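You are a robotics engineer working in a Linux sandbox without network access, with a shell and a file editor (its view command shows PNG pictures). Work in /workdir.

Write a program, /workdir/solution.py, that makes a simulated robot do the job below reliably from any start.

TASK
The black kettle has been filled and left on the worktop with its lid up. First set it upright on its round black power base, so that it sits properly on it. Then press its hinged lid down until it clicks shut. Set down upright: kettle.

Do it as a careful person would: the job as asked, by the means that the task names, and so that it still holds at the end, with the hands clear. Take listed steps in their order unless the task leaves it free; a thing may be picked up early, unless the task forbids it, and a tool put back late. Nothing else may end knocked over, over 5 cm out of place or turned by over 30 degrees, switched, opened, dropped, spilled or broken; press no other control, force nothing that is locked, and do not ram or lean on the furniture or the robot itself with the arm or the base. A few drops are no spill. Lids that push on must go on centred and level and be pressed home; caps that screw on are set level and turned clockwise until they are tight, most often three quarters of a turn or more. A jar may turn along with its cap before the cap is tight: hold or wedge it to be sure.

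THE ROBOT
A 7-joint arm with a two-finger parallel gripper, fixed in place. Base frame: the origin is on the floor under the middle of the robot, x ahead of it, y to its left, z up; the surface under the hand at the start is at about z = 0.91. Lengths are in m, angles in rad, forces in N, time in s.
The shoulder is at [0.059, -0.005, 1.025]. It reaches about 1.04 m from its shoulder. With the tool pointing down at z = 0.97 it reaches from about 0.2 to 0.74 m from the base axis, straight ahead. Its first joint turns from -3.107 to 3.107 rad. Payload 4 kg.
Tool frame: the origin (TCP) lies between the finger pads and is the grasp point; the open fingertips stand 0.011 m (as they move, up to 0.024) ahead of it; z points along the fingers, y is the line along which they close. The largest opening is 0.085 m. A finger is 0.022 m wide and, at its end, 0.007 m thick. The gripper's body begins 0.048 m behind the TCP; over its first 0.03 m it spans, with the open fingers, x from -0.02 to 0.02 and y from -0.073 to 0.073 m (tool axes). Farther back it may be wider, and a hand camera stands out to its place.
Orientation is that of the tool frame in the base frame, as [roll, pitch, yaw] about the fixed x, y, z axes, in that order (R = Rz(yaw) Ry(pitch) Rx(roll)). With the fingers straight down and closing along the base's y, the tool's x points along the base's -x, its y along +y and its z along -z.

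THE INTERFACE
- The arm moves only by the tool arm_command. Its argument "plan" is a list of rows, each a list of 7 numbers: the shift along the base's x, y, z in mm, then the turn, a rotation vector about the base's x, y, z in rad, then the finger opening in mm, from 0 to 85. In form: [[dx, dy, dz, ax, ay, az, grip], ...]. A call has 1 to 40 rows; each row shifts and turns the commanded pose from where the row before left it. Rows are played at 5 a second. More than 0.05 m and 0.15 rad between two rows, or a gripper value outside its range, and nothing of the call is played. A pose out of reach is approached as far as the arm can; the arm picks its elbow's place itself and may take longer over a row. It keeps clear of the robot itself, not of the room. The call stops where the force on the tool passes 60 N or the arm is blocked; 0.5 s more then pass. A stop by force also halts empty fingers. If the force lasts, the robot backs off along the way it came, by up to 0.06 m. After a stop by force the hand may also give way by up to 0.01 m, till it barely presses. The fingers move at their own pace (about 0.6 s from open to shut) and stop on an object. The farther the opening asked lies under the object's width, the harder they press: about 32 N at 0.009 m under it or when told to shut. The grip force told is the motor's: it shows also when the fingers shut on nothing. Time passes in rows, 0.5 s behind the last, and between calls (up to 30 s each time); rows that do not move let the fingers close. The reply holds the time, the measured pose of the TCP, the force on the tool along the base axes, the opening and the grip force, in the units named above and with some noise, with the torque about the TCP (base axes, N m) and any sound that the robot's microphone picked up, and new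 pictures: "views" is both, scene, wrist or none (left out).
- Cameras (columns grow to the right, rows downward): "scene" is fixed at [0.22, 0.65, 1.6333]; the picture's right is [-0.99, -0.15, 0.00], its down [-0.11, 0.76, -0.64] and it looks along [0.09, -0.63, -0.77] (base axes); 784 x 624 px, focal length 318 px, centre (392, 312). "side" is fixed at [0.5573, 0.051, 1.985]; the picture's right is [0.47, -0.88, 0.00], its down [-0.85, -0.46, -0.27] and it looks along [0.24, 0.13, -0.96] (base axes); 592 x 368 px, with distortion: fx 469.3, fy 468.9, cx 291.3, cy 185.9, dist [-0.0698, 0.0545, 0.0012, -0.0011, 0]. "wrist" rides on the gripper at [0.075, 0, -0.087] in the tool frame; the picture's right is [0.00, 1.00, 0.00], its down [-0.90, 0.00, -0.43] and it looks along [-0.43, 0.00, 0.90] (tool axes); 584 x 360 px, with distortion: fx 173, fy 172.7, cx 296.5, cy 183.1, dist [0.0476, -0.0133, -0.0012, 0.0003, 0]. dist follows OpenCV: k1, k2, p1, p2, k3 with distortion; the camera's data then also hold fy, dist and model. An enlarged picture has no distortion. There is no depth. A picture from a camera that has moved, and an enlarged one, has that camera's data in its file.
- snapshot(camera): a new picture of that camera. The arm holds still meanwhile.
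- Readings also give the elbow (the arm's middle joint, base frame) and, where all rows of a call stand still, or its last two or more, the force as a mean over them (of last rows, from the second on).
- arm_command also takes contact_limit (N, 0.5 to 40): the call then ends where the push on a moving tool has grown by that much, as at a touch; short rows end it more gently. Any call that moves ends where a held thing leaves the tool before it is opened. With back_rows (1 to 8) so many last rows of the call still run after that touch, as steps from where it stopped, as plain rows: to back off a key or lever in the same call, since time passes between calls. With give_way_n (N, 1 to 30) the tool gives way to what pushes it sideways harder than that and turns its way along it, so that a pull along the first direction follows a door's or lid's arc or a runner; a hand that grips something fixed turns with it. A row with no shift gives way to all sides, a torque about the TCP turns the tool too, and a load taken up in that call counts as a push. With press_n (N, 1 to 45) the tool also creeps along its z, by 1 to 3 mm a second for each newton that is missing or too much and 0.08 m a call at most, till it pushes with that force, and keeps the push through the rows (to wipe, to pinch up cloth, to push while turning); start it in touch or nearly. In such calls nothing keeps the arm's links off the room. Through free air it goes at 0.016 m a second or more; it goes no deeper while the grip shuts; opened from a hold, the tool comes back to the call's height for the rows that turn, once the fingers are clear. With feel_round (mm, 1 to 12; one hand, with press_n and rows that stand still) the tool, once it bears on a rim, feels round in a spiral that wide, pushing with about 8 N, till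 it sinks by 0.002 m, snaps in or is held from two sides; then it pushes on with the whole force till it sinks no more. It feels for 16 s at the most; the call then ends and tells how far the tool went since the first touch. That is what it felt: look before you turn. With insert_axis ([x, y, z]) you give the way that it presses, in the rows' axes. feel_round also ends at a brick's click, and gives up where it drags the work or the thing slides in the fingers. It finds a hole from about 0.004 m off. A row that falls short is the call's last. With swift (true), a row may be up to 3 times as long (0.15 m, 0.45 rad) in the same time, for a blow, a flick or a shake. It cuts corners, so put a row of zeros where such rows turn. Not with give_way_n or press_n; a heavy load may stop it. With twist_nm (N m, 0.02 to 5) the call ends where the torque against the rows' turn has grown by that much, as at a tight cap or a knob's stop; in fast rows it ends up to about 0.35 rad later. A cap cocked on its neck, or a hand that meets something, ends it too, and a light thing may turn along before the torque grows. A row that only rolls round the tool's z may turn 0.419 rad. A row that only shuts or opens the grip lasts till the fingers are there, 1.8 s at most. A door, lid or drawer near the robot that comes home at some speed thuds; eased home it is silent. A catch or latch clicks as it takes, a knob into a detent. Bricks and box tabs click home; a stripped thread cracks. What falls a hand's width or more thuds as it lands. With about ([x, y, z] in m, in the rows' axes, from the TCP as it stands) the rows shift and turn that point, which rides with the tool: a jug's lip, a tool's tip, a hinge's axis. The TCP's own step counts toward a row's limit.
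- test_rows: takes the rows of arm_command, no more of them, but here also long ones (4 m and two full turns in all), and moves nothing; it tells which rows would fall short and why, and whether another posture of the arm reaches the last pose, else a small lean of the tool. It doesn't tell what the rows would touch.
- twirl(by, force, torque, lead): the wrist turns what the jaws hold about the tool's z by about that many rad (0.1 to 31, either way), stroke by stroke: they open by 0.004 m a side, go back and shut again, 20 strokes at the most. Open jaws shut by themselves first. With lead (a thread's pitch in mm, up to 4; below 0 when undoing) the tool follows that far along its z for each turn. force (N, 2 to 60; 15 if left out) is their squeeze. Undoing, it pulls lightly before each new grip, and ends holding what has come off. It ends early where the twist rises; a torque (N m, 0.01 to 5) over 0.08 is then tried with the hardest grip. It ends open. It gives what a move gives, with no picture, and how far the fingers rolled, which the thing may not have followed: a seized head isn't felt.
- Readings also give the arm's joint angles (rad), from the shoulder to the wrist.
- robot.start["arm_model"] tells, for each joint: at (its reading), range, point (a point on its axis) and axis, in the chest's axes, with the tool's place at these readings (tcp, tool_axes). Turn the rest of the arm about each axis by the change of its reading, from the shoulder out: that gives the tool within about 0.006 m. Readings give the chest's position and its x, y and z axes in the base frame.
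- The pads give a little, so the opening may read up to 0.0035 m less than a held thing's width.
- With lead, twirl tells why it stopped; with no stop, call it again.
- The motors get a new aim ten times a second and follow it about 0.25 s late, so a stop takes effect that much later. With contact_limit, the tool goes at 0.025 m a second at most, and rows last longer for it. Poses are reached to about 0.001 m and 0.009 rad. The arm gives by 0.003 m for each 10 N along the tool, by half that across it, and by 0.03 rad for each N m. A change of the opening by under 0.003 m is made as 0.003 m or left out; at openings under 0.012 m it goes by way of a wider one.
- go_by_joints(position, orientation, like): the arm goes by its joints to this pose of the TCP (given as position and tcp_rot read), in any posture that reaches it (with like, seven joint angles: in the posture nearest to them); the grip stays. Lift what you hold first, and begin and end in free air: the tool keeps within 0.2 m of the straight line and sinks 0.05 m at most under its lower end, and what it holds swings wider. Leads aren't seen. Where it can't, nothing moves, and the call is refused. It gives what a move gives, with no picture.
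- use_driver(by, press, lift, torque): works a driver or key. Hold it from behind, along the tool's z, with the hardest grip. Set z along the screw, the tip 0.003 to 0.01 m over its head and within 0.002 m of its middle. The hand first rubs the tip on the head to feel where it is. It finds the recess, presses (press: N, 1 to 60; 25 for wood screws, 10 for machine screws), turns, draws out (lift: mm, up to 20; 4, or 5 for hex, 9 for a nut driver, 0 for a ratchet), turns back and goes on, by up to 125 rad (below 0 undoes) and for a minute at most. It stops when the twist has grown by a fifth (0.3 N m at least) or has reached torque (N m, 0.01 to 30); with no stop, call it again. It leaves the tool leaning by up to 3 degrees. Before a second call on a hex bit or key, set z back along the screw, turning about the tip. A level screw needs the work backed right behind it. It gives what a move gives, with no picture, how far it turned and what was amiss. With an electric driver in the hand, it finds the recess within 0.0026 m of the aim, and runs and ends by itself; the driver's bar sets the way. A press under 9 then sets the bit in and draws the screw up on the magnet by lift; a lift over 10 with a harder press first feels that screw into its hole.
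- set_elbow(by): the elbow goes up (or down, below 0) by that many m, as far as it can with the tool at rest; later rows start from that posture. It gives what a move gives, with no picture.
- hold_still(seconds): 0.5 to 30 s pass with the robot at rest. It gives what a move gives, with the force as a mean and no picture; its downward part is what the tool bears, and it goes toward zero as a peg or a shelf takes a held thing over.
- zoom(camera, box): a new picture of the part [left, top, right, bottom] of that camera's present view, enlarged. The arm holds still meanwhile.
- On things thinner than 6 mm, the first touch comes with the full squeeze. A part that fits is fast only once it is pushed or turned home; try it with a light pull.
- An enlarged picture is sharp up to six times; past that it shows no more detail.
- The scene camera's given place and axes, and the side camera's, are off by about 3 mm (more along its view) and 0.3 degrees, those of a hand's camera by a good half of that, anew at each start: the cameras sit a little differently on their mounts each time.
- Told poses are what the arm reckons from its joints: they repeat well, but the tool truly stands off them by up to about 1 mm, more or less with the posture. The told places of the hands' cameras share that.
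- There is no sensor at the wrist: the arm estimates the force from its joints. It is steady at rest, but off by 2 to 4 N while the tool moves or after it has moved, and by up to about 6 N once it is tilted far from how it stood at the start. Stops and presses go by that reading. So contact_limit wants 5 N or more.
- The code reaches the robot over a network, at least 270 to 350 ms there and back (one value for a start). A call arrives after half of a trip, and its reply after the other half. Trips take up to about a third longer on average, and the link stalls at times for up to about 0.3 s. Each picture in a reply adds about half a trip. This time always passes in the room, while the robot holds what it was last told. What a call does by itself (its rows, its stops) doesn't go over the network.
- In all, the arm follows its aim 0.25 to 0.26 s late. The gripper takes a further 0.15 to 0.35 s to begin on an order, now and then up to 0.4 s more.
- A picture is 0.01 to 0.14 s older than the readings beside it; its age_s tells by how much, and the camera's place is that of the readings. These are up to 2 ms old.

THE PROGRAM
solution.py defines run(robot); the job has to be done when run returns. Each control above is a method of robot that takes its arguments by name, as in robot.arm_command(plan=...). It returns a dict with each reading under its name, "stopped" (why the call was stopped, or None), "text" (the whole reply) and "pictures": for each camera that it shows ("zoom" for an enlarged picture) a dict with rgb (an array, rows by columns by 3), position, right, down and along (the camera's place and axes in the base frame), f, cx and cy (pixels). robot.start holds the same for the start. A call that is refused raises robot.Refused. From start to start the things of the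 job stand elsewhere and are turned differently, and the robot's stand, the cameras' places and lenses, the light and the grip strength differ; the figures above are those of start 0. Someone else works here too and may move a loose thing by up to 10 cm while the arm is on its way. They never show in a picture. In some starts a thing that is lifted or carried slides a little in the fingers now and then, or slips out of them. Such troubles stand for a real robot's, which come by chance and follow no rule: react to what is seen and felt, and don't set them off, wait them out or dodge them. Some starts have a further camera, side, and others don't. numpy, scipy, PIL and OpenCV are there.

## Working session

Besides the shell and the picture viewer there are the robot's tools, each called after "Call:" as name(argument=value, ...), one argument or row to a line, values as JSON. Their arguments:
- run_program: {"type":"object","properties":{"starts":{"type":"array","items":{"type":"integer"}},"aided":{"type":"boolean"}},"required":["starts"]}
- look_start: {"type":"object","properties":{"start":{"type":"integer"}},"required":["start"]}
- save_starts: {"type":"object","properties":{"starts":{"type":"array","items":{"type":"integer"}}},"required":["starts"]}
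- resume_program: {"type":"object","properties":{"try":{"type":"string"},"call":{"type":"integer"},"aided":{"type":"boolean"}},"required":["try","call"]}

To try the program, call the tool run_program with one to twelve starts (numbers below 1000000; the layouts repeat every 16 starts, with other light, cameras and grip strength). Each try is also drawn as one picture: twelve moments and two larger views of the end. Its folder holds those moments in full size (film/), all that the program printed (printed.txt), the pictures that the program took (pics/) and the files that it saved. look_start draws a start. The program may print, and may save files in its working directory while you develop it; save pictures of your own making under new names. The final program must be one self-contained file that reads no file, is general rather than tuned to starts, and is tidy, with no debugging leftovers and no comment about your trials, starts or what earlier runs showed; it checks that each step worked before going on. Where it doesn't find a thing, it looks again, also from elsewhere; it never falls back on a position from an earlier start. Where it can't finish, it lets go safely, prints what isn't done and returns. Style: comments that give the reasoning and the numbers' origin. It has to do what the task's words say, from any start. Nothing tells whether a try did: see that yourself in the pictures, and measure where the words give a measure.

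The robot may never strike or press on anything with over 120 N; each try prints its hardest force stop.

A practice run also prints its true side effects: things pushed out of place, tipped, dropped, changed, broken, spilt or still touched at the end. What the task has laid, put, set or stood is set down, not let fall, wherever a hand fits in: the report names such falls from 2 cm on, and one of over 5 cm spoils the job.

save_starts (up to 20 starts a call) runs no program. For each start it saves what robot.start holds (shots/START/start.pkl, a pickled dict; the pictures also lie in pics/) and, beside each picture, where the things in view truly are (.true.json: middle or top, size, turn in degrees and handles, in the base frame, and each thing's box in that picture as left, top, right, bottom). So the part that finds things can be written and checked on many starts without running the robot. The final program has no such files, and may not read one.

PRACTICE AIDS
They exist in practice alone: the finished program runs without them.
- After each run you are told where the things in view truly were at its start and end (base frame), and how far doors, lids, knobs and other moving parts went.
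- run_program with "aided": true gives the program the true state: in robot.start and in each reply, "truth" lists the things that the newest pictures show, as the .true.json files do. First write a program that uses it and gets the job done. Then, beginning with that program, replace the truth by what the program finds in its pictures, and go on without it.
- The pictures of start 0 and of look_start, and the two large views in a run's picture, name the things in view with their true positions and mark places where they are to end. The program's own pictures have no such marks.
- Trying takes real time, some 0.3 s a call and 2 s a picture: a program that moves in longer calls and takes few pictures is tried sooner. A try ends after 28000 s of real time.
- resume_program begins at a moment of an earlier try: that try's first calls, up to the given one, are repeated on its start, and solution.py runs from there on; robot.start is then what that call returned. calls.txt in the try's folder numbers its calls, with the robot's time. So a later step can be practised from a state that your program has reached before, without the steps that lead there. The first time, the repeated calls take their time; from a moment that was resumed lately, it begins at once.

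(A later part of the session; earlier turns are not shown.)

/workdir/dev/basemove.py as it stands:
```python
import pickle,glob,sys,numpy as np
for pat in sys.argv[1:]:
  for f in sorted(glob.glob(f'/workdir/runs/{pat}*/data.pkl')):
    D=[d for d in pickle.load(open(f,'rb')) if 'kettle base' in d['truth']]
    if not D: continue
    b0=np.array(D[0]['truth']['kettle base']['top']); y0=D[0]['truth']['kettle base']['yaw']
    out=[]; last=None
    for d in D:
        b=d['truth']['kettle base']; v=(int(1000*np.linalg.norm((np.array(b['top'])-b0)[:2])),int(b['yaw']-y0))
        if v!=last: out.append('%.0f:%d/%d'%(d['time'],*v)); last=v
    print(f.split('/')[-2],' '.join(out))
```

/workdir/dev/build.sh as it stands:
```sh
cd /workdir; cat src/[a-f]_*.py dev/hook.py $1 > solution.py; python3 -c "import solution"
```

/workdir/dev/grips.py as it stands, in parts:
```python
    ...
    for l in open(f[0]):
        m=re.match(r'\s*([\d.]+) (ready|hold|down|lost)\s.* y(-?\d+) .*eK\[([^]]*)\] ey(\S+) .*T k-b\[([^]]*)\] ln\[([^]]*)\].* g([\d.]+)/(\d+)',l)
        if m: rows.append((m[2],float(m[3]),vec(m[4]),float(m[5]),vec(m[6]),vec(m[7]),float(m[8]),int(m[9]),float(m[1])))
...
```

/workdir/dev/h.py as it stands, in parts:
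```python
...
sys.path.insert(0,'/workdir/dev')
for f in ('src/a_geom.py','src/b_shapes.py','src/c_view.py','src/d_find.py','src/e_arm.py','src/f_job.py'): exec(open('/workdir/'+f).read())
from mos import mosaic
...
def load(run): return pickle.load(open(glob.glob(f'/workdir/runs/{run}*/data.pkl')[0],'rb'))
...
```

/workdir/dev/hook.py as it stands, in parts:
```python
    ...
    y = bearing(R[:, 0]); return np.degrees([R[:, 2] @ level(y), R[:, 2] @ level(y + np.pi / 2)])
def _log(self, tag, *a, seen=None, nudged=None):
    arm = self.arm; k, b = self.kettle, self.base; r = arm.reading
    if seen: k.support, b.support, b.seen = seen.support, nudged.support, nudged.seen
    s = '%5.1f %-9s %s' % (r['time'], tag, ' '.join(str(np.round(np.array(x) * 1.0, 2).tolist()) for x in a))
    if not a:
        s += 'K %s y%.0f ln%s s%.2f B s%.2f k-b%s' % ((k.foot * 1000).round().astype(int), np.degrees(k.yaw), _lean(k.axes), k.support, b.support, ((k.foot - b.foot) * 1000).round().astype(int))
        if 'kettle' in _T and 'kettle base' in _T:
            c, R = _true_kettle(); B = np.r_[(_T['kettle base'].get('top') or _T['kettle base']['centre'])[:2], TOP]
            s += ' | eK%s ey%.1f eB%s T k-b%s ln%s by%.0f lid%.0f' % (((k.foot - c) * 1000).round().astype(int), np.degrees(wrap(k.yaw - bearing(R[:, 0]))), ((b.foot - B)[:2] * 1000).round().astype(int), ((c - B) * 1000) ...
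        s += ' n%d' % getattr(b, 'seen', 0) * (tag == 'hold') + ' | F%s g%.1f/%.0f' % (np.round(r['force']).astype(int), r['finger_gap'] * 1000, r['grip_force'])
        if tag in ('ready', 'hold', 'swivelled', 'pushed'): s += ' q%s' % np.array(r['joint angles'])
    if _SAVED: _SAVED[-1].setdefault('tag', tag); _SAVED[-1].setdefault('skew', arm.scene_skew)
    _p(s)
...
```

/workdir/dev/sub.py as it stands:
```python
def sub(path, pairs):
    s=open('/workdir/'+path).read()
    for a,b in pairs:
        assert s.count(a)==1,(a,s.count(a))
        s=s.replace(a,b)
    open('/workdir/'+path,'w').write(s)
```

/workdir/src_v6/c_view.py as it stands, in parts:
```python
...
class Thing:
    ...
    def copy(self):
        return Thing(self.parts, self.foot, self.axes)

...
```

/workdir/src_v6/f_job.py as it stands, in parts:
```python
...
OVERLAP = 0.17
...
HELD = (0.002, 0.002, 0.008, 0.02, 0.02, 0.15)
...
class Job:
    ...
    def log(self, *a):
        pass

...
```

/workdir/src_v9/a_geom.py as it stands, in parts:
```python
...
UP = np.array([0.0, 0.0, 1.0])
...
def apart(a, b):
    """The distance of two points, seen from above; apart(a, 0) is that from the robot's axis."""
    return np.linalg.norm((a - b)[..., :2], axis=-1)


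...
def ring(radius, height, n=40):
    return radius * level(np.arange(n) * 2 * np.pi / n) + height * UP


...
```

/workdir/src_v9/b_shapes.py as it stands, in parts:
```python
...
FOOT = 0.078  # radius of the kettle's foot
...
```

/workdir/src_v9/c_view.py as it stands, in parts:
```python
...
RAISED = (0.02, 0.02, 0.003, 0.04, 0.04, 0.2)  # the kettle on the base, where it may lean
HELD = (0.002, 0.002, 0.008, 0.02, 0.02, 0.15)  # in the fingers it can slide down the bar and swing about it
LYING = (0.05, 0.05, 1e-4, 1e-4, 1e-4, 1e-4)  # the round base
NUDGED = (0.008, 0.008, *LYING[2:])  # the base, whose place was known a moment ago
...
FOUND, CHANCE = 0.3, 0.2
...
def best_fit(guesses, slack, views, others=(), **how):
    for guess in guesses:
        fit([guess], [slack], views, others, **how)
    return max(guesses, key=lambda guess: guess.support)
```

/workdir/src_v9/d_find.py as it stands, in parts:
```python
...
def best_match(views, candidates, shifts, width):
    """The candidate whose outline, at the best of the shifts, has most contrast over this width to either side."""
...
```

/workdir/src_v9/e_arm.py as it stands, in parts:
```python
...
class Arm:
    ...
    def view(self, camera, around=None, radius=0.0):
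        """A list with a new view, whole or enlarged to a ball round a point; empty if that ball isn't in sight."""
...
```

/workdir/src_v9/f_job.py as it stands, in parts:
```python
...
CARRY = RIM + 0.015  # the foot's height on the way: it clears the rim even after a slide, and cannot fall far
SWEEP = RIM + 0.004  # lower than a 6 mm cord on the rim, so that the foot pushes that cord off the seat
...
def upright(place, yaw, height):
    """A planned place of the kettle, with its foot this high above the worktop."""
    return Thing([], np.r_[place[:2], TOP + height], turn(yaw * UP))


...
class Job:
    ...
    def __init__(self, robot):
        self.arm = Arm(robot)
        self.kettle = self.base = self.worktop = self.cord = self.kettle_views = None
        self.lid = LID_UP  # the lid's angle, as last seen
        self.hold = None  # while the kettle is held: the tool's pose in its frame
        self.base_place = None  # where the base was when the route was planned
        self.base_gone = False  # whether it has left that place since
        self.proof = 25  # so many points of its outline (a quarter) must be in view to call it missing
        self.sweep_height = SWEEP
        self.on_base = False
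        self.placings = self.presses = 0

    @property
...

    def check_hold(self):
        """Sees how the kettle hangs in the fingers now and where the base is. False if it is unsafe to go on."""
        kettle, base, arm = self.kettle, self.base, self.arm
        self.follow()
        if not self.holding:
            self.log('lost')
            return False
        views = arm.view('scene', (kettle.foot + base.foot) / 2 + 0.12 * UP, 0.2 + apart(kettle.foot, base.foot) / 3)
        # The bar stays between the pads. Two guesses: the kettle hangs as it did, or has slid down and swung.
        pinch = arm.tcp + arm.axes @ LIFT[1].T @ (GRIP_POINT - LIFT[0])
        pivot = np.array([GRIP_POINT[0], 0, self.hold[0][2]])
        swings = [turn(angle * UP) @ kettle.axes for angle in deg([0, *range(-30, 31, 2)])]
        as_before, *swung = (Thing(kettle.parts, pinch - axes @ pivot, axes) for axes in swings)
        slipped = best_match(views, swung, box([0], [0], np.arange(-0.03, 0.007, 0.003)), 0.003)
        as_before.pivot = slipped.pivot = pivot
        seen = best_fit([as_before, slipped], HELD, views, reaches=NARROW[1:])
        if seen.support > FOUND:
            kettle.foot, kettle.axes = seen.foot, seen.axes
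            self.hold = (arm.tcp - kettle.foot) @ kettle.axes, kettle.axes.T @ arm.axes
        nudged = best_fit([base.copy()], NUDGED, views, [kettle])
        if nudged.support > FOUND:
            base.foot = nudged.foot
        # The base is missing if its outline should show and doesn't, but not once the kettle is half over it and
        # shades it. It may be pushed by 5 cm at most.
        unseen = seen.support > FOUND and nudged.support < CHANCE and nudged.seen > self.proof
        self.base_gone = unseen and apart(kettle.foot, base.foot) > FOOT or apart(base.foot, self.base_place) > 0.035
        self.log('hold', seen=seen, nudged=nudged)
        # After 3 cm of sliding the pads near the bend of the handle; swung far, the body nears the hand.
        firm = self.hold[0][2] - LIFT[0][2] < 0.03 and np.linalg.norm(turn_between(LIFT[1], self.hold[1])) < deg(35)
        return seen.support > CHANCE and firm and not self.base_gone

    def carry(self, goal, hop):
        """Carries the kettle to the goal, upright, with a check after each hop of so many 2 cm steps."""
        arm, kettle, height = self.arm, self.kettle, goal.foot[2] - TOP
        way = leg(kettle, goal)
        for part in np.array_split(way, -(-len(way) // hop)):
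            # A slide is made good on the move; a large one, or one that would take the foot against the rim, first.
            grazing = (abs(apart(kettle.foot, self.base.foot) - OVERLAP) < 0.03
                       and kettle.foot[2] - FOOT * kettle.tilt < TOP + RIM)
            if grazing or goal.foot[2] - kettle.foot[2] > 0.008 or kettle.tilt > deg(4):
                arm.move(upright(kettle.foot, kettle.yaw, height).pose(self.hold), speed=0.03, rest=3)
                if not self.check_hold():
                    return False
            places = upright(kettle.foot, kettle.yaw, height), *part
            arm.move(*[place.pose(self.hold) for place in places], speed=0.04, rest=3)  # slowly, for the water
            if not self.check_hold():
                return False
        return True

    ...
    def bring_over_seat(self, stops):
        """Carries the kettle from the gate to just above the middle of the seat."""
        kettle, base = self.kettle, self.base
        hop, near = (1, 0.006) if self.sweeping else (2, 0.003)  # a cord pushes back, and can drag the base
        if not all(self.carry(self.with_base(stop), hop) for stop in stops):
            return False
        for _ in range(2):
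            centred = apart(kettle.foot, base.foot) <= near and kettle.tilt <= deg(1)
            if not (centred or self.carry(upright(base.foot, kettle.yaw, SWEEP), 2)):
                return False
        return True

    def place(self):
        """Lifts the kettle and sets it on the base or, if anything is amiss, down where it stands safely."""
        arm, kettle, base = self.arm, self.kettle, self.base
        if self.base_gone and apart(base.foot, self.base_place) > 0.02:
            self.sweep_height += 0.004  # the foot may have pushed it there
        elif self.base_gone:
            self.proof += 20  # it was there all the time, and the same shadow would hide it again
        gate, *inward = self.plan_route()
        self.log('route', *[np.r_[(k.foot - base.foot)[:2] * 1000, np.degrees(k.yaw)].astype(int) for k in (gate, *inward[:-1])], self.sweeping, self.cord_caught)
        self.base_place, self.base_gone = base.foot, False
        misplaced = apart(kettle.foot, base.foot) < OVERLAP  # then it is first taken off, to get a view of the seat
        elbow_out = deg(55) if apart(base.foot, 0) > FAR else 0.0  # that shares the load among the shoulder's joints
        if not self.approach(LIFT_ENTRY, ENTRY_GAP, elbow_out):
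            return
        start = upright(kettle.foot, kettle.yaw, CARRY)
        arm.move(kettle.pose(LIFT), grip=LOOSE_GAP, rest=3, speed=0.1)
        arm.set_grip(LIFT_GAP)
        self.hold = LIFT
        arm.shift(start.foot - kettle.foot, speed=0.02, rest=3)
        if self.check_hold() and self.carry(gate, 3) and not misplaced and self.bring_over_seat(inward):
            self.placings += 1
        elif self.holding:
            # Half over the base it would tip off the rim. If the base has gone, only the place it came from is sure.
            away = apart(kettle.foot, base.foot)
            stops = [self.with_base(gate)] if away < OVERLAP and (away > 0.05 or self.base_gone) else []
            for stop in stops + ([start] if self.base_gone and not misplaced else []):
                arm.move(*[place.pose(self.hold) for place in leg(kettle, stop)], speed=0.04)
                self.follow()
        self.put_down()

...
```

```bash
cd /workdir && cat dev/sub.py && python3 - <<'E'
exec(open('dev/sub.py').read())
sub('src/c_view.py',[
("HELD = (0.002, 0.002, 0.008, 0.02, 0.02, 0.15)  # in the fingers it can slide down the bar and swing about it",
 "HELD = (0.002, 0.002, 0.008, 0.05, 0.05, 0.15)  # in the fingers it can slide down the bar, lean, and swing about it")])
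sub('src/f_job.py',[
("""        self.placings = self.presses = 0
""","""        self.placings = self.corrections = self.presses = 0
"""),
("""    def check_hold(self):
        \"\"\"Sees how the kettle hangs in the fingers now and where the base is. False if it is unsafe to go on.\"\"\"
""","""    def check_hold(self):
        \"\"\"Sees how the kettle hangs in the fingers now and where the base is. False if it is unsafe to go on.

        A push of 3 N at its foot makes it lean by several degrees. The scene camera misses a lean along its line of
        sight; the wrist camera, close to the top of the handle, doesn't.\"\"\"
"""),
("""        views = arm.view('scene', (kettle.foot + base.foot) / 2 + 0.12 * UP, 0.2 + apart(kettle.foot, base.foot) / 3)
""","""        scene = arm.view('scene', (kettle.foot + base.foot) / 2 + 0.12 * UP, 0.2 + apart(kettle.foot, base.foot) / 3)
        views = scene + arm.view('wrist')
"""),
("""        nudged = best_fit([base.copy()], NUDGED, views, [kettle])
        if nudged.support > FOUND:
            base.foot = nudged.foot
        # The base is missing if its outline should show and doesn't, but not once the kettle is half over it and
        # shades it. It may be pushed by 5 cm at most.
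        unseen = seen.support > FOUND and nudged.support < CHANCE and nudged.seen > self.proof
        self.base_gone = unseen and apart(kettle.foot, base.foot) > FOOT or apart(base.foot, self.base_place) > 0.035
        self.log('hold', seen=seen, nudged=nudged)
""","""            self.check_base(scene)
        self.log('hold', seen=seen)
"""),
("""    def carry(self, goal, hop):
""","""    def check_base(self, views):
        \"\"\"Follows the base while the kettle nears it, and notes whether it has gone.\"\"\"
        kettle, base = self.kettle, self.base
        seen = best_fit([base.copy()], NUDGED, views, [kettle])
        should_show, covered = seen.seen > self.proof, apart(kettle.foot, base.foot) < FOOT
        if covered and should_show and seen.support < FOUND:  # a taut cord can jerk it farther than the fit reaches
            guesses = [Thing(base.parts, base.foot + shift, base.axes) for shift in ring(0.018, 0, 6)]
            seen = best_fit(guesses, NUDGED, views, [kettle])
        if seen.support > FOUND:
            base.foot = seen.foot
        self.log('~base', seen.support, seen.seen)
        missing = should_show and seen.support < CHANCE and not covered  # half under the kettle, it may lie in shade
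        self.base_gone = missing or apart(base.foot, self.base_place) > 0.035  # it may be pushed by 5 cm at most

    def carry(self, goal, hop):
"""),
("""        misplaced = apart(kettle.foot, base.foot) < OVERLAP  # then it is first taken off, to get a view of the seat
""","""        # A near miss is made good on the spot, twice at most, which keeps a cord pushed aside. If it is over 4 cm off,
        # or leans although it is centred, the kettle is taken off first, to get a view of the seat.
        misplaced = apart(kettle.foot, base.foot) < OVERLAP
        near_miss = 0.005 < apart(kettle.foot, base.foot) < 0.04 and self.corrections < 2
        self.corrections = self.corrections + 1 if near_miss else 0
"""),
("""        start = upright(kettle.foot, kettle.yaw, CARRY)
""","""        start = upright(kettle.foot, kettle.yaw, SWEEP if near_miss else CARRY)
"""),
("""        if self.check_hold() and self.carry(gate, 3) and not misplaced and self.bring_over_seat(inward):
            self.placings += 1
        elif self.holding:
""","""        if near_miss:
            arrived = self.check_hold() and self.bring_over_seat([])
        else:
            arrived = self.check_hold() and self.carry(gate, 3) and not misplaced and self.bring_over_seat(inward)
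            self.placings += arrived
        if self.holding and not arrived:
"""),
('''        """Carries the kettle from the gate to just above the middle of the seat."""''',
 '''        """Carries the kettle by way of the stops to just above the middle of the seat."""'''),
])
sub('dev/hook.py',[
("""def _log(self, tag, *a, seen=None, nudged=None):
    arm = self.arm; k, b = self.kettle, self.base; r = arm.reading
    if seen: k.support, b.support, b.seen = seen.support, nudged.support, nudged.seen
""","""def _log(self, tag, *a, seen=None, nudged=None):
    arm = self.arm; k, b = self.kettle, self.base; r = arm.reading
    if tag == '~base':
        b.support, b.seen = a; return
    if seen: k.support = seen.support
""")])
E
sed -n '/def check_hold/,/def carry/p' src/f_job.py; grep -n "base.support" src/f_job.py; sed -i "s/b0=np.array(D\[0\]\['truth'\]\['kettle base'\]\['top'\])/P=lambda b: np.array(b.get('top') or b['centre']); b0=P(D[0]['truth']['kettle base'])/; s/np.array(b\['top'\])-b0/P(b)-b0/" dev/basemove.py; sh dev/build.sh
```

```text
def sub(path, pairs):
    s=open('/workdir/'+path).read()
    for a,b in pairs:
        assert s.count(a)==1,(a,s.count(a))
        s=s.replace(a,b)
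    open('/workdir/'+path,'w').write(s)
    def check_hold(self):
        """Sees how the kettle hangs in the fingers now and where the base is. False if it is unsafe to go on.

        A push of 3 N at its foot makes it lean by several degrees. The scene camera misses a lean along its line of
        sight; the wrist camera, close to the top of the handle, doesn't."""
        kettle, base, arm = self.kettle, self.base, self.arm
        self.follow()
        if not self.holding:
            self.log('lost')
            return False
        scene = arm.view('scene', (kettle.foot + base.foot) / 2 + 0.12 * UP, 0.2 + apart(kettle.foot, base.foot) / 3)
        views = scene + arm.view('wrist')
        # The bar stays between the pads. Two guesses: the kettle hangs as it did, or has slid down and swung.
        pinch = arm.tcp + arm.axes @ LIFT[1].T @ (GRIP_POINT - LIFT[0])
        pivot = np.array([GRIP_POINT[0], 0, self.hold[0][2]])
        swings = [turn(angle * UP) @ kettle.axes for angle in deg([0, *range(-30, 31, 2)])]
        as_before, *swung = (Thing(kettle.parts, pinch - axes @ pivot, axes) for axes in swings)
        slipped = best_match(views, swung, box([0], [0], np.arange(-0.03, 0.007, 0.003)), 0.003)
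        as_before.pivot = slipped.pivot = pivot
        seen = best_fit([as_before, slipped], HELD, views, reaches=NARROW[1:])
        if seen.support > FOUND:
            kettle.foot, kettle.axes = seen.foot, seen.axes
            self.hold = (arm.tcp - kettle.foot) @ kettle.axes, kettle.axes.T @ arm.axes
            self.check_base(scene)
        self.log('hold', seen=seen)
        # After 3 cm of sliding the pads near the bend of the handle; swung far, the body nears the hand.
        firm = self.hold[0][2] - LIFT[0][2] < 0.03 and np.linalg.norm(turn_between(LIFT[1], self.hold[1])) < deg(35)
        return seen.support > CHANCE and firm and not self.base_gone

    def check_base(self, views):
        """Follows the base while the kettle nears it, and notes whether it has gone."""
        kettle, base = self.kettle, self.base
        seen = best_fit([base.copy()], NUDGED, views, [kettle])
        should_show, covered = seen.seen > self.proof, apart(kettle.foot, base.foot) < FOOT
        if covered and should_show and seen.support < FOUND:  # a taut cord can jerk it farther than the fit reaches
            guesses = [Thing(base.parts, base.foot + shift, base.axes) for shift in ring(0.018, 0, 6)]
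            seen = best_fit(guesses, NUDGED, views, [kettle])
        if seen.support > FOUND:
            base.foot = seen.foot
        self.log('~base', seen.support, seen.seen)
        missing = should_show and seen.support < CHANCE and not covered  # half under the kettle, it may lie in shade
        self.base_gone = missing or apart(base.foot, self.base_place) > 0.035  # it may be pushed by 5 cm at most

    def carry(self, goal, hop):
154:            known = self.base if self.base and self.base.support > FOUND else None
158:            if min(self.kettle.support, self.base.support) > (FOUND + CHANCE) / 2:  # a closer look follows
200:            if base.support > FOUND:
205:            self.log('no base', base.support)
```

```bash
cd /workdir && python3 - <<'E'
exec(open('dev/sub.py').read())
sub('src/f_job.py',[
("""        scene = arm.view('scene', (kettle.foot + base.foot) / 2 + 0.12 * UP, 0.2 + apart(kettle.foot, base.foot) / 3)
        views = scene + arm.view('wrist')
""","""        wrist = arm.view('wrist')
        scene = arm.view('scene', (kettle.foot + base.foot) / 2 + 0.12 * UP, 0.2 + apart(kettle.foot, base.foot) / 3)
"""),
("best_match(views, swung,","best_match(wrist + scene, swung,"),
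("[as_before, slipped], HELD, views,","[as_before, slipped], HELD, wrist + scene,"),
])
E
sh dev/build.sh
cat > dev/lg.py <<'E'
import sys,re,glob
# compact log: python3 dev/lg.py RUN [t0 t1]
f=glob.glob('/workdir/runs/%s*/log.txt'%sys.argv[1])[0]; t0,t1=(float(x) for x in sys.argv[2:4]) if len(sys.argv)>3 else (0,1e9); t=0
for l in open(f):
    if 'swing' in l: continue
    m=re.match(r'\s*([\d.]+) ',l)
    if m: t=float(m.group(1))
    if not t0<=t<=t1: continue
    l=re.sub(r' +',' ',l.rstrip()).replace('[ ','[').replace(' lid82','')
    l=re.sub(r'K \[[^\]]*\] (y-?\d+)',r'\1',l,1); l=re.sub(r' q\[.*','',l); l=re.sub(r'stopped in row \d+: ','',l)
    print(l[:60] if 'STOP' in l else l)
E
```

```text
(no output)
```

Call:
run_program(
  starts=[317,221,125],
  aided=true,
)

```text
start 317: the program ran to its end; ended at 216 s after 117 calls; force stops 0; side effects: none; picture: runs/062_start317/film.png
truly, at the start (base frame, m): kettle middle [0.68, 0.1, 1.008], turned 157.0 degrees; kettle base top [0.887, -0.221, 0.927], turned 52.0 degrees; kettle lid middle [0.659, 0.108, 1.166], turned to 81.9 degrees (shut 0.0, open 82.0); hob power key middle [0.367, -0.063, 0.916], slid to -0.0 (shut 0.0, open 0.002); hob minus key middle [0.339, -0.091, 0.916], slid to -0.0 (shut 0.0, open 0.002); hob plus key middle [0.31, -0.12, 0.916], slid to -0.0 (shut 0.0, open 0.002); hob one zone key middle [0.268, -0.162, 0.916], slid to -0.0 (shut 0.0, open 0.002); pan lid middle [0.438, -0.269, 1.021], turned -135.0 degrees; hob two zone key middle [0.24, -0.19, 0.916], slid to -0.0 (shut 0.0, open 0.002); hob three zone key middle [0.211, -0.218, 0.916], slid to -0.0 (shut 0.0, open 0.002); saucepan middle [0.422, -0.322, 0.967], turned -107.0 degrees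; hob four zone key middle [0.183, -0.247, 0.916], slid to -0.0 (shut 0.0, open 0.002); kettle switch middle [0.695, 0.198, 0.932], turned to -0.0 degrees (shut 0.0, open 14.0); pan lid middle [0.643, -0.325, 1.031], turned -135.0 degrees
truly, at the end (base frame, m): kettle middle [0.89, -0.208, 1.024], turned 105.0 degrees; kettle base top [0.897, -0.243, 0.927], turned 72.0 degrees; kettle lid middle [0.897, -0.235, 1.125], turned to -0.0 degrees (shut 0.0, open 82.0); pan lid middle [0.643, -0.325, 1.031], turned -135.0 degrees; pan lid middle [0.438, -0.269, 1.021], turned -135.0 degrees
truly, parts that move: kettle lid turns from 0 (shut) to 82 (open) degrees: 81.9 at the start, -0 to 81.9 on the way, -0 at the end; hob power key slides from 0 (shut) to 2 (open) mm: -0 at the start, -0 to -0 on the way, -0 at the end; hob minus key slides from 0 (shut) to 2 (open) mm: -0 at the start, -0 to -0 on the way, -0 at the end; hob plus key slides from 0 (shut) to 2 (open) mm: -0 at the start, -0 to -0 on the way, -0 at the end; hob one zone key slides from 0 (shut) to 2 (open) mm: -0 at the start, -0 to -0 on the way, -0 at the end; hob two zone key slides from 0 (shut) to 2 (open) mm: -0 at the start, -0 to -0 on the way, -0 at the end; hob three zone key slides from 0 (shut) to 2 (open) mm: -0 at the start, -0 to -0 on the way, -0 at the end; hob four zone key slides from 0 (shut) to 2 (open) mm: -0 at the start, -0 to -0 on the way, -0 at the end
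Done: the kettle sits on its base, and its lid has clicked shut.

start 221: the program ran to its end; ended at 233 s after 119 calls; force stops 0; side effects: none; picture: runs/062_start221/film.png
truly, at the start (base frame, m): kettle middle [0.68, 0.1, 1.008], turned 157.0 degrees; kettle base top [0.887, -0.221, 0.927], turned 52.0 degrees; kettle lid middle [0.659, 0.108, 1.166], turned to 81.9 degrees (shut 0.0, open 82.0); hob power key middle [0.367, -0.063, 0.916], slid to -0.0 (shut 0.0, open 0.002); hob minus key middle [0.339, -0.091, 0.916], slid to -0.0 (shut 0.0, open 0.002); pan lid middle [0.438, -0.269, 1.021], turned -135.0 degrees; hob plus key middle [0.31, -0.12, 0.916], slid to -0.0 (shut 0.0, open 0.002); kettle switch middle [0.695, 0.198, 0.932], turned to -0.0 degrees (shut 0.0, open 14.0); saucepan middle [0.422, -0.322, 0.967], turned -107.0 degrees; pan lid middle [0.643, -0.325, 1.031], turned -135.0 degrees; stew pan middle [0.643, -0.325, 0.964], turned -135.0 degrees; kettle cord middle [0.868, -0.204, 1.018]
truly, at the end (base frame, m): kettle middle [0.876, -0.19, 1.024], turned 111.0 degrees; kettle base top [0.888, -0.225, 0.927], turned 55.0 degrees; kettle lid middle [0.885, -0.216, 1.125], turned to -0.0 degrees (shut 0.0, open 82.0); pan lid middle [0.438, -0.269, 1.021], turned -135.0 degrees; pan lid middle [0.643, -0.325, 1.031], turned -135.0 degrees; kettle cord middle [0.859, -0.245, 1.025]
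truly, parts that move: kettle lid turns from 0 (shut) to 82 (open) degrees: 81.9 at the start, -0 to 81.9 on the way, -0 at the end; hob power key slides from 0 (shut) to 2 (open) mm: -0 at the start, -0 to -0 on the way, -0 at the end; hob minus key slides from 0 (shut) to 2 (open) mm: -0 at the start, -0 to -0 on the way, -0 at the end; hob plus key slides from 0 (shut) to 2 (open) mm: -0 at the start, -0 to -0 on the way, -0 at the end; kettle switch turns from 0 (shut) to 14 (open) degrees: -0 at the start, -0 to -0 on the way, 0 at the end; kettle socket switch turns from 0 (shut) to 16 (open) degrees: 16 at the start, 16 to 16 on the way, 16 at the end; toaster lever slides from 0 (shut) to 76 (open) mm: -0 at the start, -0 to -0 on the way, -0 at the end; toaster browning dial turns from 0 (shut) to 250 (open) degrees: 100 at the start, 100 to 100 on the way, 100 at the end
Done: the kettle sits on its base, and its lid has clicked shut.

start 125: the program ran to its end; ended at 318 s after 165 calls; force stops 0; side effects: kettle base was pushed out of place; kettle base cord was pushed out of place; picture: runs/062_start125/film.png
truly, at the start (base frame, m): kettle middle [0.68, 0.1, 1.008], turned 157.0 degrees; kettle base top [0.887, -0.221, 0.927], turned 52.0 degrees; kettle lid middle [0.659, 0.108, 1.166], turned to 81.9 degrees (shut 0.0, open 82.0); hob power key middle [0.367, -0.063, 0.916], slid to -0.0 (shut 0.0, open 0.002); hob minus key middle [0.339, -0.091, 0.916], slid to -0.0 (shut 0.0, open 0.002); hob plus key middle [0.31, -0.12, 0.916], slid to -0.0 (shut 0.0, open 0.002); hob one zone key middle [0.268, -0.162, 0.916], slid to -0.0 (shut 0.0, open 0.002); pan lid middle [0.438, -0.269, 1.021], turned -135.0 degrees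; hob two zone key middle [0.24, -0.19, 0.916], slid to -0.0 (shut 0.0, open 0.002); hob three zone key middle [0.211, -0.218, 0.916], slid to -0.0 (shut 0.0, open 0.002); saucepan middle [0.422, -0.322, 0.967], turned -107.0 degrees; dryer dial middle [0.371, -0.043, 0.762], turned to 0.0 degrees (shut 0.0, open 300.0); hob four zone key middle [0.183, -0.247, 0.916], slid to -0.0 (shut 0.0, open 0.002); kettle switch middle [0.695, 0.198, 0.932], turned to -0.0 degrees (shut 0.0, open 14.0); pan lid middle [0.643, -0.325, 1.031], turned -135.0 degrees
truly, at the end (base frame, m): kettle middle [0.883, -0.216, 1.024], turned 111.0 degrees; kettle base top [0.891, -0.249, 0.927], turned 83.0 degrees; kettle lid middle [0.893, -0.242, 1.125], turned to -0.0 degrees (shut 0.0, open 82.0); pan lid middle [0.643, -0.325, 1.031], turned -135.0 degrees; pan lid middle [0.438, -0.269, 1.021], turned -135.0 degrees; kettle plug middle [0.981, -0.254, 1.2], turned -135.0 degrees
truly, parts that move: kettle lid turns from 0 (shut) to 82 (open) degrees: 81.9 at the start, -0 to 82 on the way, -0 at the end; hob power key slides from 0 (shut) to 2 (open) mm: -0 at the start, -0 to -0 on the way, -0 at the end; hob minus key slides from 0 (shut) to 2 (open) mm: -0 at the start, -0 to -0 on the way, -0 at the end; hob plus key slides from 0 (shut) to 2 (open) mm: -0 at the start, -0 to -0 on the way, -0 at the end; hob one zone key slides from 0 (shut) to 2 (open) mm: -0 at the start, -0 to -0 on the way, -0 at the end; hob two zone key slides from 0 (shut) to 2 (open) mm: -0 at the start, -0 to -0 on the way, -0 at the end; hob three zone key slides from 0 (shut) to 2 (open) mm: -0 at the start, -0 to -0 on the way, -0 at the end; dryer dial turns from 0 (shut) to 300 (open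) degrees: 0 at the start, 0 to 0 on the way, 0 at the end
Done: the kettle sits on its base, and its lid has clicked shut.
```

```bash
cd /workdir && cp final_v3.py solution.py; python3 dev/basemove.py 062; python3 dev/lg.py 062_start125 | grep -v "find\|kettle \|survey" | awk 'NR>3' | sed -e 's/ | F/ F/' | cut -c1-165 | awk '{t=$1+0} t>130 || /STOP|route|down|lost/' | head -40; echo; python3 dev/lg.py 062_start317 95 140 | cut -c1-165
```

```text
062_start125 13:0/0 90:1/1 120:3/3 136:4/4 140:12/11 144:17/14 209:17/15 217:25/22 220:28/31
062_start221 13:0/0 128:1/1 142:3/3 159:4/3
062_start317 13:0/0 109:1/1 112:14/11 120:16/13 123:21/16 127:24/19 146:24/20
130.9 hold y101 ln[1.5 1. ] s0.54 B s0.65 k-b[13 6 20] | eK[-2 -2 -3] ey-1.6 eB[2 -2] T k-b[17 6 23] ln[1.9 1.3] by55 n50 F[-2 3 -9] g44.0/23
136.0 hold y100 ln[0.7 -0.6] s0.49 B s0.64 k-b[19 2 20] | eK[1 -3 -4] ey-0.4 eB[2 -2] T k-b[19 3 23] ln[0.6 -0.5] by56 n49 F[-1 3 -9] g43.5/17
139.7 hold y106 ln[-1.1 -1.9] s0.50 B s0.64 k-b[5 10 20] | eK[-2 -4 -4] ey-1.1 eB[1 -1] T k-b[8 13 23] ln[-1.1 -1.2] by63 n52 F[0 2 -13] g44.0/16
144.0 hold y106 ln[-1.5 1.8] s0.18 B s0.64 k-b[1 4 49] | eK[18 -14 16] ey-8.9 eB[1 4] T k-b[-16 22 33] ln[-8.4 -10.7] by66 n52 F[-2 3 -9] g42.5/16
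 STOP the force on the tool changed by as much as was asked;
147.8 down y105 ln[-1.3 2.6] s0.18 B s0.64 k-b[2 2 44] | eK[15 -11 14] ey-9.7 eB[1 4] T k-b[-12 18 30] ln[-6.7 -9.9] by66 F[-2 1 -10] g41.3/15
 STOP the held thing left the tool; the commanded pose is no
171.4 base y107 ln[-3.1 -1. ] s0.53 B s0.47 k-b[-9 23 20] | eK[-3 0 -1] ey-1.3 eB[-1 -2] T k-b[-6 22 20] ln[-3.1 0.1] by66 F[2 1 3] g47.3/0
171.4 route [-96.0, 182.0, 124.0] [-10.0, 59.0, 124.0] [6.0, 23.0, 124.0] 1.0 0.0
196.9 ready y107 ln[-3.8 -0.7] s0.54 B s0.47 k-b[-9 24 18] | eK[-3 0 -2] ey-1.8 eB[-1 -2] T k-b[-6 22 20] ln[-3.1 0.1] by66 F[-3 -1 1] g47.3/0
209.3 hold y108 ln[-4.3 -0.6] s0.49 B s0.55 k-b[-9 27 19] | eK[-1 -1 -2] ey-1.5 eB[2 -3] T k-b[-6 26 21] ln[-4.1 -0.2] by67 n54 F[-1 1 -11] g43.5/17
212.9 hold y108 ln[1.6 -0.2] s0.52 B s0.61 k-b[-9 24 32] | eK[3 0 -2] ey-0.3 eB[2 -3] T k-b[-9 22 34] ln[1.9 -0.2] by67 n53 F[0 3 -14] g44.0/18
216.8 hold y110 ln[0.7 0.2] s0.53 B s0.57 k-b[2 8 29] | eK[0 -3 -1] ey-1.1 eB[1 -2] T k-b[3 9 30] ln[0.6 0.6] by74 n56 F[-2 2 -13] g44.5/18
220.1 hold y111 ln[0.3 0.5] s0.54 B s0.61 k-b[7 5 27] | eK[-2 -2 -2] ey-1.3 eB[2 -3] T k-b[10 4 29] ln[0.7 1.2] by83 n56 F[-1 2 -13] g44.5/18
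 STOP the force on the tool changed by as much as was asked;
224.5 down y111 ln[1.5 0.2] s0.54 B s0.61 k-b[6 3 16] | eK[0 -2 -1] ey-0.9 eB[2 -3] T k-b[7 3 18] ln[1.4 0.6] by83 F[-1 2 -7] g44.5/18
250.8 base y109 ln[0.2 -0.7] s0.50 B s0.62 k-b[-1 4 16] | eK[-4 -1 0] ey-1.5 eB[1 -2] T k-b[4 4 16] ln[0. 0.1] by83 F[-1 2 0] g46.0/0
272.4 ready y111 ln[-0.2 0.2] s0.55 B s0.62 k-b[3 7 15] | eK[0 2 -1] ey0.1 eB[1 -2] T k-b[4 4 16] ln[0. 0.1] by83 F[-1 0 0] g0.0/16
280.8 pushed y111 ln[-0.2 0.2] s0.55 B s0.62 k-b[3 7 15] | eK[0 2 -1] ey0.1 eB[1 -2] T k-b[4 4 16] ln[0. 0.1] by83 lid3 F[-1 0 -2] g0.0/16
 STOP the force on the tool changed by as much as was asked;
289.4 press 10.0 1.41 [0.5, -1.8, 9.0] 0.0
292.3 press 15.0 -1.59 [4.7, -3.6, 14.9] 1.0
315.6 base y110 ln[-0.5 -0.5] s0.47 B s0.59 k-b[3 6 13] | eK[2 1 -3] ey-0.4 eB[1 -2] T k-b[3 3 16] ln[0.2 -0.2] by83 lid-0 F[0 0 0] g0.0/16

 95.2 hold y129 ln[0.8 0.8] s0.40 B s0.44 k-b[-37 91 26] | eK[4 3 -3] ey1.2 eB[2 3] T k-b[-38 91 29] ln[1.3 -0.5] by52 n73 | F[0 2 -13] g44.5/21
 99.3 hold y128 ln[-0.1 0.3] s0.47 B s0.43 k-b[-31 73 28] | eK[3 2 -2] ey0.7 eB[2 3] T k-b[-32 75 30] ln[0. -0.7] by52 n69 | F[0 1 -16] g44.5/21
102.6 hold y126 ln[0. -0.7] s0.50 B s0.45 k-b[-29 53 28] | eK[-1 0 -1] ey-0.2 eB[3 4] T k-b[-25 57 29] ln[0.2 -0.3] by52 n63 | F[1 4 -14] g44.5/21
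105.7 hold y125 ln[0. -1.2] s0.49 B s0.40 k-b[-22 41 26] | eK[0 0 -1] ey0.6 eB[3 3] T k-b[-18 44 27] ln[0.2 -0.7] by52 n62 | F[0 2 -14] g44.5/21
109.1 hold y124 ln[0.1 -1.7] s0.50 B s0.41 k-b[-12 30 25] | eK[4 0 -1] ey1.8 eB[3 3] T k-b[-12 33 26] ln[-0.5 -1.1] by53 n61 | F[0 3 -11] g44.5/21
112.2 hold y123 ln[-0.4 -1.1] s0.49 B s0.35 k-b[-6 33 22] | eK[2 1 -1] ey1.4 eB[4 4] T k-b[-4 36 23] ln[-0.5 -0.1] by63 n62 | F[2 2 -14] g44.5/20
116.1 hold y115 ln[0. -0.2] s0.52 B s0.36 k-b[-5 21 22] | eK[1 0 0] ey0.5 eB[3 4] T k-b[-2 25 23] ln[-0.3 0.4] by63 n61 | F[3 2 -12] g44.5/21
119.7 hold y108 ln[-0.2 1. ] s0.52 B s0.38 k-b[0 14 24] | eK[-2 -1 1] ey-1.2 eB[2 3] T k-b[4 18 23] ln[-0.3 1. ] by65 n63 | F[0 4 -12] g44.5/21
123.1 hold y103 ln[0.2 0.9] s0.53 B s0.38 k-b[5 8 23] | eK[-4 0 0] ey-1.0 eB[3 3] T k-b[12 11 22] ln[0.5 1.6] by68 n66 | F[0 4 -11] g44.5/21
 STOP the arm was blocked; the commanded pose is now the mea
126.7 hold y104 ln[0.7 0.4] s0.56 B s0.43 k-b[-1 2 18] | eK[-2 1 0] ey-0.7 eB[4 3] T k-b[4 5 18] ln[1.3 0.6] by71 n64 | F[-1 3 -8] g44.5/20
 STOP the force on the tool changed by as much as was asked;
130.3 down y104 ln[1.7 1. ] s0.56 B s0.43 k-b[0 3 19] | eK[0 2 -1] ey0.4 eB[4 3] T k-b[3 4 20] ln[2.5 1.1] by71 | F[3 4 -7] g43.9/22/workdir/dev/lg.py:10: DeprecationWarning: 'count' is passed as positional argument
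  l=re.sub(r'K \[[^\]]*\] (y-?\d+)',r'\1',l,1); l=re.sub(r' q\[.*','',l); l=re.sub(r'stopped in row \d+: ','',l)
/workdir/dev/lg.py:10: DeprecationWarning: 'count' is passed as positional argument
  l=re.sub(r'K \[[^\]]*\] (y-?\d+)',r'\1',l,1); l=re.sub(r' q\[.*','',l); l=re.sub(r'stopped in row \d+: ','',l)
```

```bash
cd /workdir && sed -i 's/,l,1); l=re.sub/,l,count=1); l=re.sub/' dev/lg.py && cat > dev/sag.py <<'E'
import sys,re,glob
for run in sys.argv[1:]:
    print(run)
    for l in open(glob.glob('/workdir/runs/%s*/log.txt'%run)[0]):
        if 'route' in l or 'down' in l: print('  ',re.sub(' +',' ',l)[:70].rstrip())
        if ' hold ' not in l: continue
        g=lambda p: re.sub(r'\s+',' ',re.search(p,l).group(1)).strip()
        kb=[int(x) for x in g(r'T k-b\[([^\]]*)\]').split()]
        if (kb[0]**2+kb[1]**2)**.5>75: continue
        print(l[:6],'K',g(r'K \[([^\]]*)\]'),'y'+g(r' y(-?\d+)'),'T',kb,g(r'T k-b[^l]*ln(\[[^\]]*\])'),'by'+g(r'by(-?\d+)'),g(r'(F\[[^\]]*\])'),g(r'(q\[.*)'))
E
python3 dev/sag.py 062_start221 062_start317 062_start125 | cut -c1-130; python3 - <<'E'
import pickle
s=pickle.load(open('/workdir/shots/13/start.pkl','rb')); m=s['arm_model']
import numpy as np
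np.set_printoptions(precision=3,suppress=True)
for k in m: print(k,np.array(m[k]).round(3).tolist())
E
```

```text
062_start221
    23.8 route [-123.0, 169.0, 121.0] [-35.0, 48.0, 121.0] [5.0, 23.0, 12
103.8  K 848 -157 937 y123 T [-39, 64, 25] [0.1 1.3] by52 F[ 0 0 -12] q[-0.9 0.9 -1.1 1.4 -0. 0.3 1.5]
107.7  K 861 -171 936 y124 T [-27, 49, 25] [0.3 1.1] by52 F[ 2 0 -13] q[-0.9 0.9 -1. 1.4 0. 0.4 1.5]
112.5  K 874 -181 937 y123 T [-15, 39, 25] [-0.4 0.4] by52 F[ -1 0 -13] q[-0.8 0.9 -1. 1.3 0. 0.4 1.5]
116.3  K 880 -192 935 y120 T [-5, 30, 24] [-0.5 -0. ] by52 F[ -1 0 -13] q[-0.8 0.9 -1. 1.3 0. 0.4 1.5]
120.2  K 904 -199 939 y124 T [14, 20, 26] [0.8 0.8] by52 F[ -1 1 -12] q[-0.8 1. -1. 1.2 0. 0.5 1.5]
124.2  K 901 -204 936 y117 T [17, 17, 25] [0.1 1.1] by52 F[ 0 0 -12] q[-0.7 0.9 -0.9 1.2 0. 0.4 1.4]
128.3  K 900 -210 934 y112 T [16, 11, 25] [ 1.1 -0. ] by53 F[ 0 0 -12] q[-0.7 0.9 -0.7 1.3 0. 0.3 1.2]
133.0  K 907 -212 936 y109 T [20, 9, 24] [0.6 1. ] by53 F[ 0 0 -13] q[-0.5 0.8 -0.5 1.3 0.1 0.1 0.9]
137.6  K 908 -220 933 y105 T [23, 3, 23] [ 0.6 -0. ] by53 F[ 0 1 -12] q[-0.1 0.7 0. 1.3 -0. 0.1 0.6]
142.2  K 903 -219 914 y114 T [4, 8, 23] [-2.6 -5.6] by55 F[-2 0 -9] q[-0.1 0.7 0. 1.4 0. 0. 0.6]
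   145.8 down K [ 905 -222 913] y114 ln[ 1.5 -0.6] s0.30 B s0.53 k-b[16 3
062_start317
    23.3 route [-92.0, 188.0, 126.0] [-26.0, 53.0, 126.0] [5.0, 23.0, 126
102.6  K 861 -164 938 y126 T [-25, 57, 29] [ 0.2 -0.3] by52 F[ 1 4 -14] q[-0.3 0.7 0.1 1.4 -1.2 0.7 2.2]
105.7  K 868 -177 936 y125 T [-18, 44, 27] [ 0.2 -0.7] by52 F[ 0 2 -14] q[-0.3 0.7 0.1 1.3 -1.2 0.8 2.2]
109.1  K 879 -189 935 y124 T [-12, 33, 26] [-0.5 -1.1] by53 F[ 0 3 -11] q[-0.3 0.7 0.1 1.3 -1.2 0.8 2.2]
112.2  K 889 -198 932 y123 T [-4, 36, 23] [-0.5 -0.1] by63 F[ 2 2 -14] q[-0.4 0.8 0.1 1.2 -1.2 0.9 2.2]
116.1  K 889 -210 932 y115 T [-2, 25, 23] [-0.3 0.4] by63 F[ 3 2 -12] q[-0.3 0.8 0.1 1.3 -1.3 0.7 2.2]
119.7  K 894 -220 934 y108 T [4, 18, 23] [-0.3 1. ] by65 F[ 0 4 -12] q[-0.3 0.8 0.1 1.3 -1.3 0.6 2.2]
123.1  K 902 -230 933 y103 T [12, 11, 22] [0.5 1.6] by68 F[ 0 4 -11] q[-0.2 0.8 0.1 1.3 -1.3 0.5 2. ]
126.7  K 899 -239 928 y104 T [4, 5, 18] [1.3 0.6] by71 F[-1 3 -8] q[-0.2 0.8 0.1 1.3 -1.3 0.5 2. ]
   130.3 down K [ 900 -238 929] y104 ln[1.7 1. ] s0.56 B s0.43 k-b[ 0 3 1
062_start125
    23.2 route [-123.0, 169.0, 116.0] [-35.0, 48.0, 116.0] [5.0, 23.0, 11
107.9  K 859 -169 936 y119 T [-31, 55, 29] [-0.2 1.2] by53 F[ -1 2 -13] q[-0.8 0.8 -0.9 1.4 0. 0.2 1.3]
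112.1  K 868 -180 937 y117 T [-21, 44, 30] [-0.3 -0.1] by53 F[ 0 1 -12] q[-0.8 0.8 -0.9 1.4 0. 0.3 1.3]
115.5  K 877 -191 937 y114 T [-11, 34, 31] [-0. 0.1] by53 F[ 0 2 -14] q[-0.8 0.9 -0.9 1.3 0. 0.3 1.3]
119.7  K 895 -200 938 y116 T [6, 26, 31] [0.4 0.1] by55 F[ -1 0 -14] q[-0.8 0.9 -0.9 1.2 0.1 0.4 1.4]
123.3  K 901 -203 937 y113 T [16, 25, 30] [-0.1 1.8] by55 F[ -1 0 -13] q[-0.7 0.9 -0.8 1.3 0. 0.3 1.3]
127.1  K 898 -214 937 y106 T [12, 13, 30] [1.6 0.5] by55 F[ 0 1 -12] q[-0.5 0.8 -0.5 1.3 0. 0.2 1. ]
130.9  K 903 -220 930 y101 T [17, 6, 23] [1.9 1.3] by55 F[-2 3 -9] q[-0.3 0.7 -0.2 1.3 -0.1 0.2 0.8]
136.0  K 908 -225 930 y100 T [19, 3, 23] [ 0.6 -0.5] by56 F[-1 3 -9] q[-0. 0.7 0.1 1.2 -0.1 0.2 0.6]
139.7  K 897 -224 930 y106 T [8, 13, 23] [-1.1 -1.2] by63 F[ 0 2 -13] q[-0. 0.7 0.1 1.3 -0.1 0.2 0.6]
144.0  K 893 -230 959 y106 T [-16, 22, 33] [ -8.4 -10.7] by66 F[-2 3 -9] q[-0.1 0.6 0. 1.3 -0.1 0.2 0.6]
   147.8 down K [ 894 -231 954] y105 ln[-1.3 2.6] s0.18 B s0.64 k-b[ 2 2
   171.4 route [-96.0, 182.0, 124.0] [-10.0, 59.0, 124.0] [6.0, 23.0, 124
209.3  K 885 -213 929 y108 T [-6, 26, 21] [-4.1 -0.2] by67 F[ -1 1 -11] q[-0.8 1.1 -1.2 1.2 0.7 0.4 0.8]
212.9  K 885 -216 942 y108 T [-9, 22, 34] [ 1.9 -0.2] by67 F[ 0 3 -14] q[-0.8 1. -1.1 1.3 0.7 0.3 0.8]
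216.8  K 897 -240 939 y110 T [3, 9, 30] [0.6 0.6] by74 F[ -2 2 -13] q[-0.8 1.1 -1.2 1.2 0.9 0.4 0.7]
220.1  K 900 -247 937 y111 T [10, 4, 29] [0.7 1.2] by83 F[ -1 2 -13] q[-0.8 1.1 -1.2 1.2 0.8 0.4 0.8]
   224.5 down K [ 898 -249 926] y111 ln[1.5 0.2] s0.54 B s0.61 k-b[ 6 3 1
at [-1.903, -0.446, -1.277, 1.569, -0.43, 1.698, -2.543]
range [[-3.054, 3.054], [-2.199, 2.199], [-3.054, 3.054], [0.035, 2.531], [-3.054, 3.054], [-2.042, 2.042], [-3.054, 3.054]]
point [[0.06, 0.0, -0.128], [0.055, 0.002, 0.0], [0.079, 0.09, 0.19], [0.112, 0.18, 0.377], [0.286, 0.068, 0.401], [0.373, 0.009, 0.414], [0.373, 0.009, 0.246]]
axis [[0.0, 0.0, 1.0], [0.945, -0.326, 0.0], [-0.141, -0.408, -0.902], [0.556, 0.722, -0.413], [-0.82, 0.559, -0.126], [0.563, 0.826, 0.0], [-0.0, -0.0, 1.0]]Traceback (most recent call last):
  File "<stdin>", line 5, in <module>
numpy._core._exceptions._UFuncOutputCastingError: Cannot cast ufunc 'multiply' output from dtype('float64') to dtype('bool') with casting rule 'same_kind'
```

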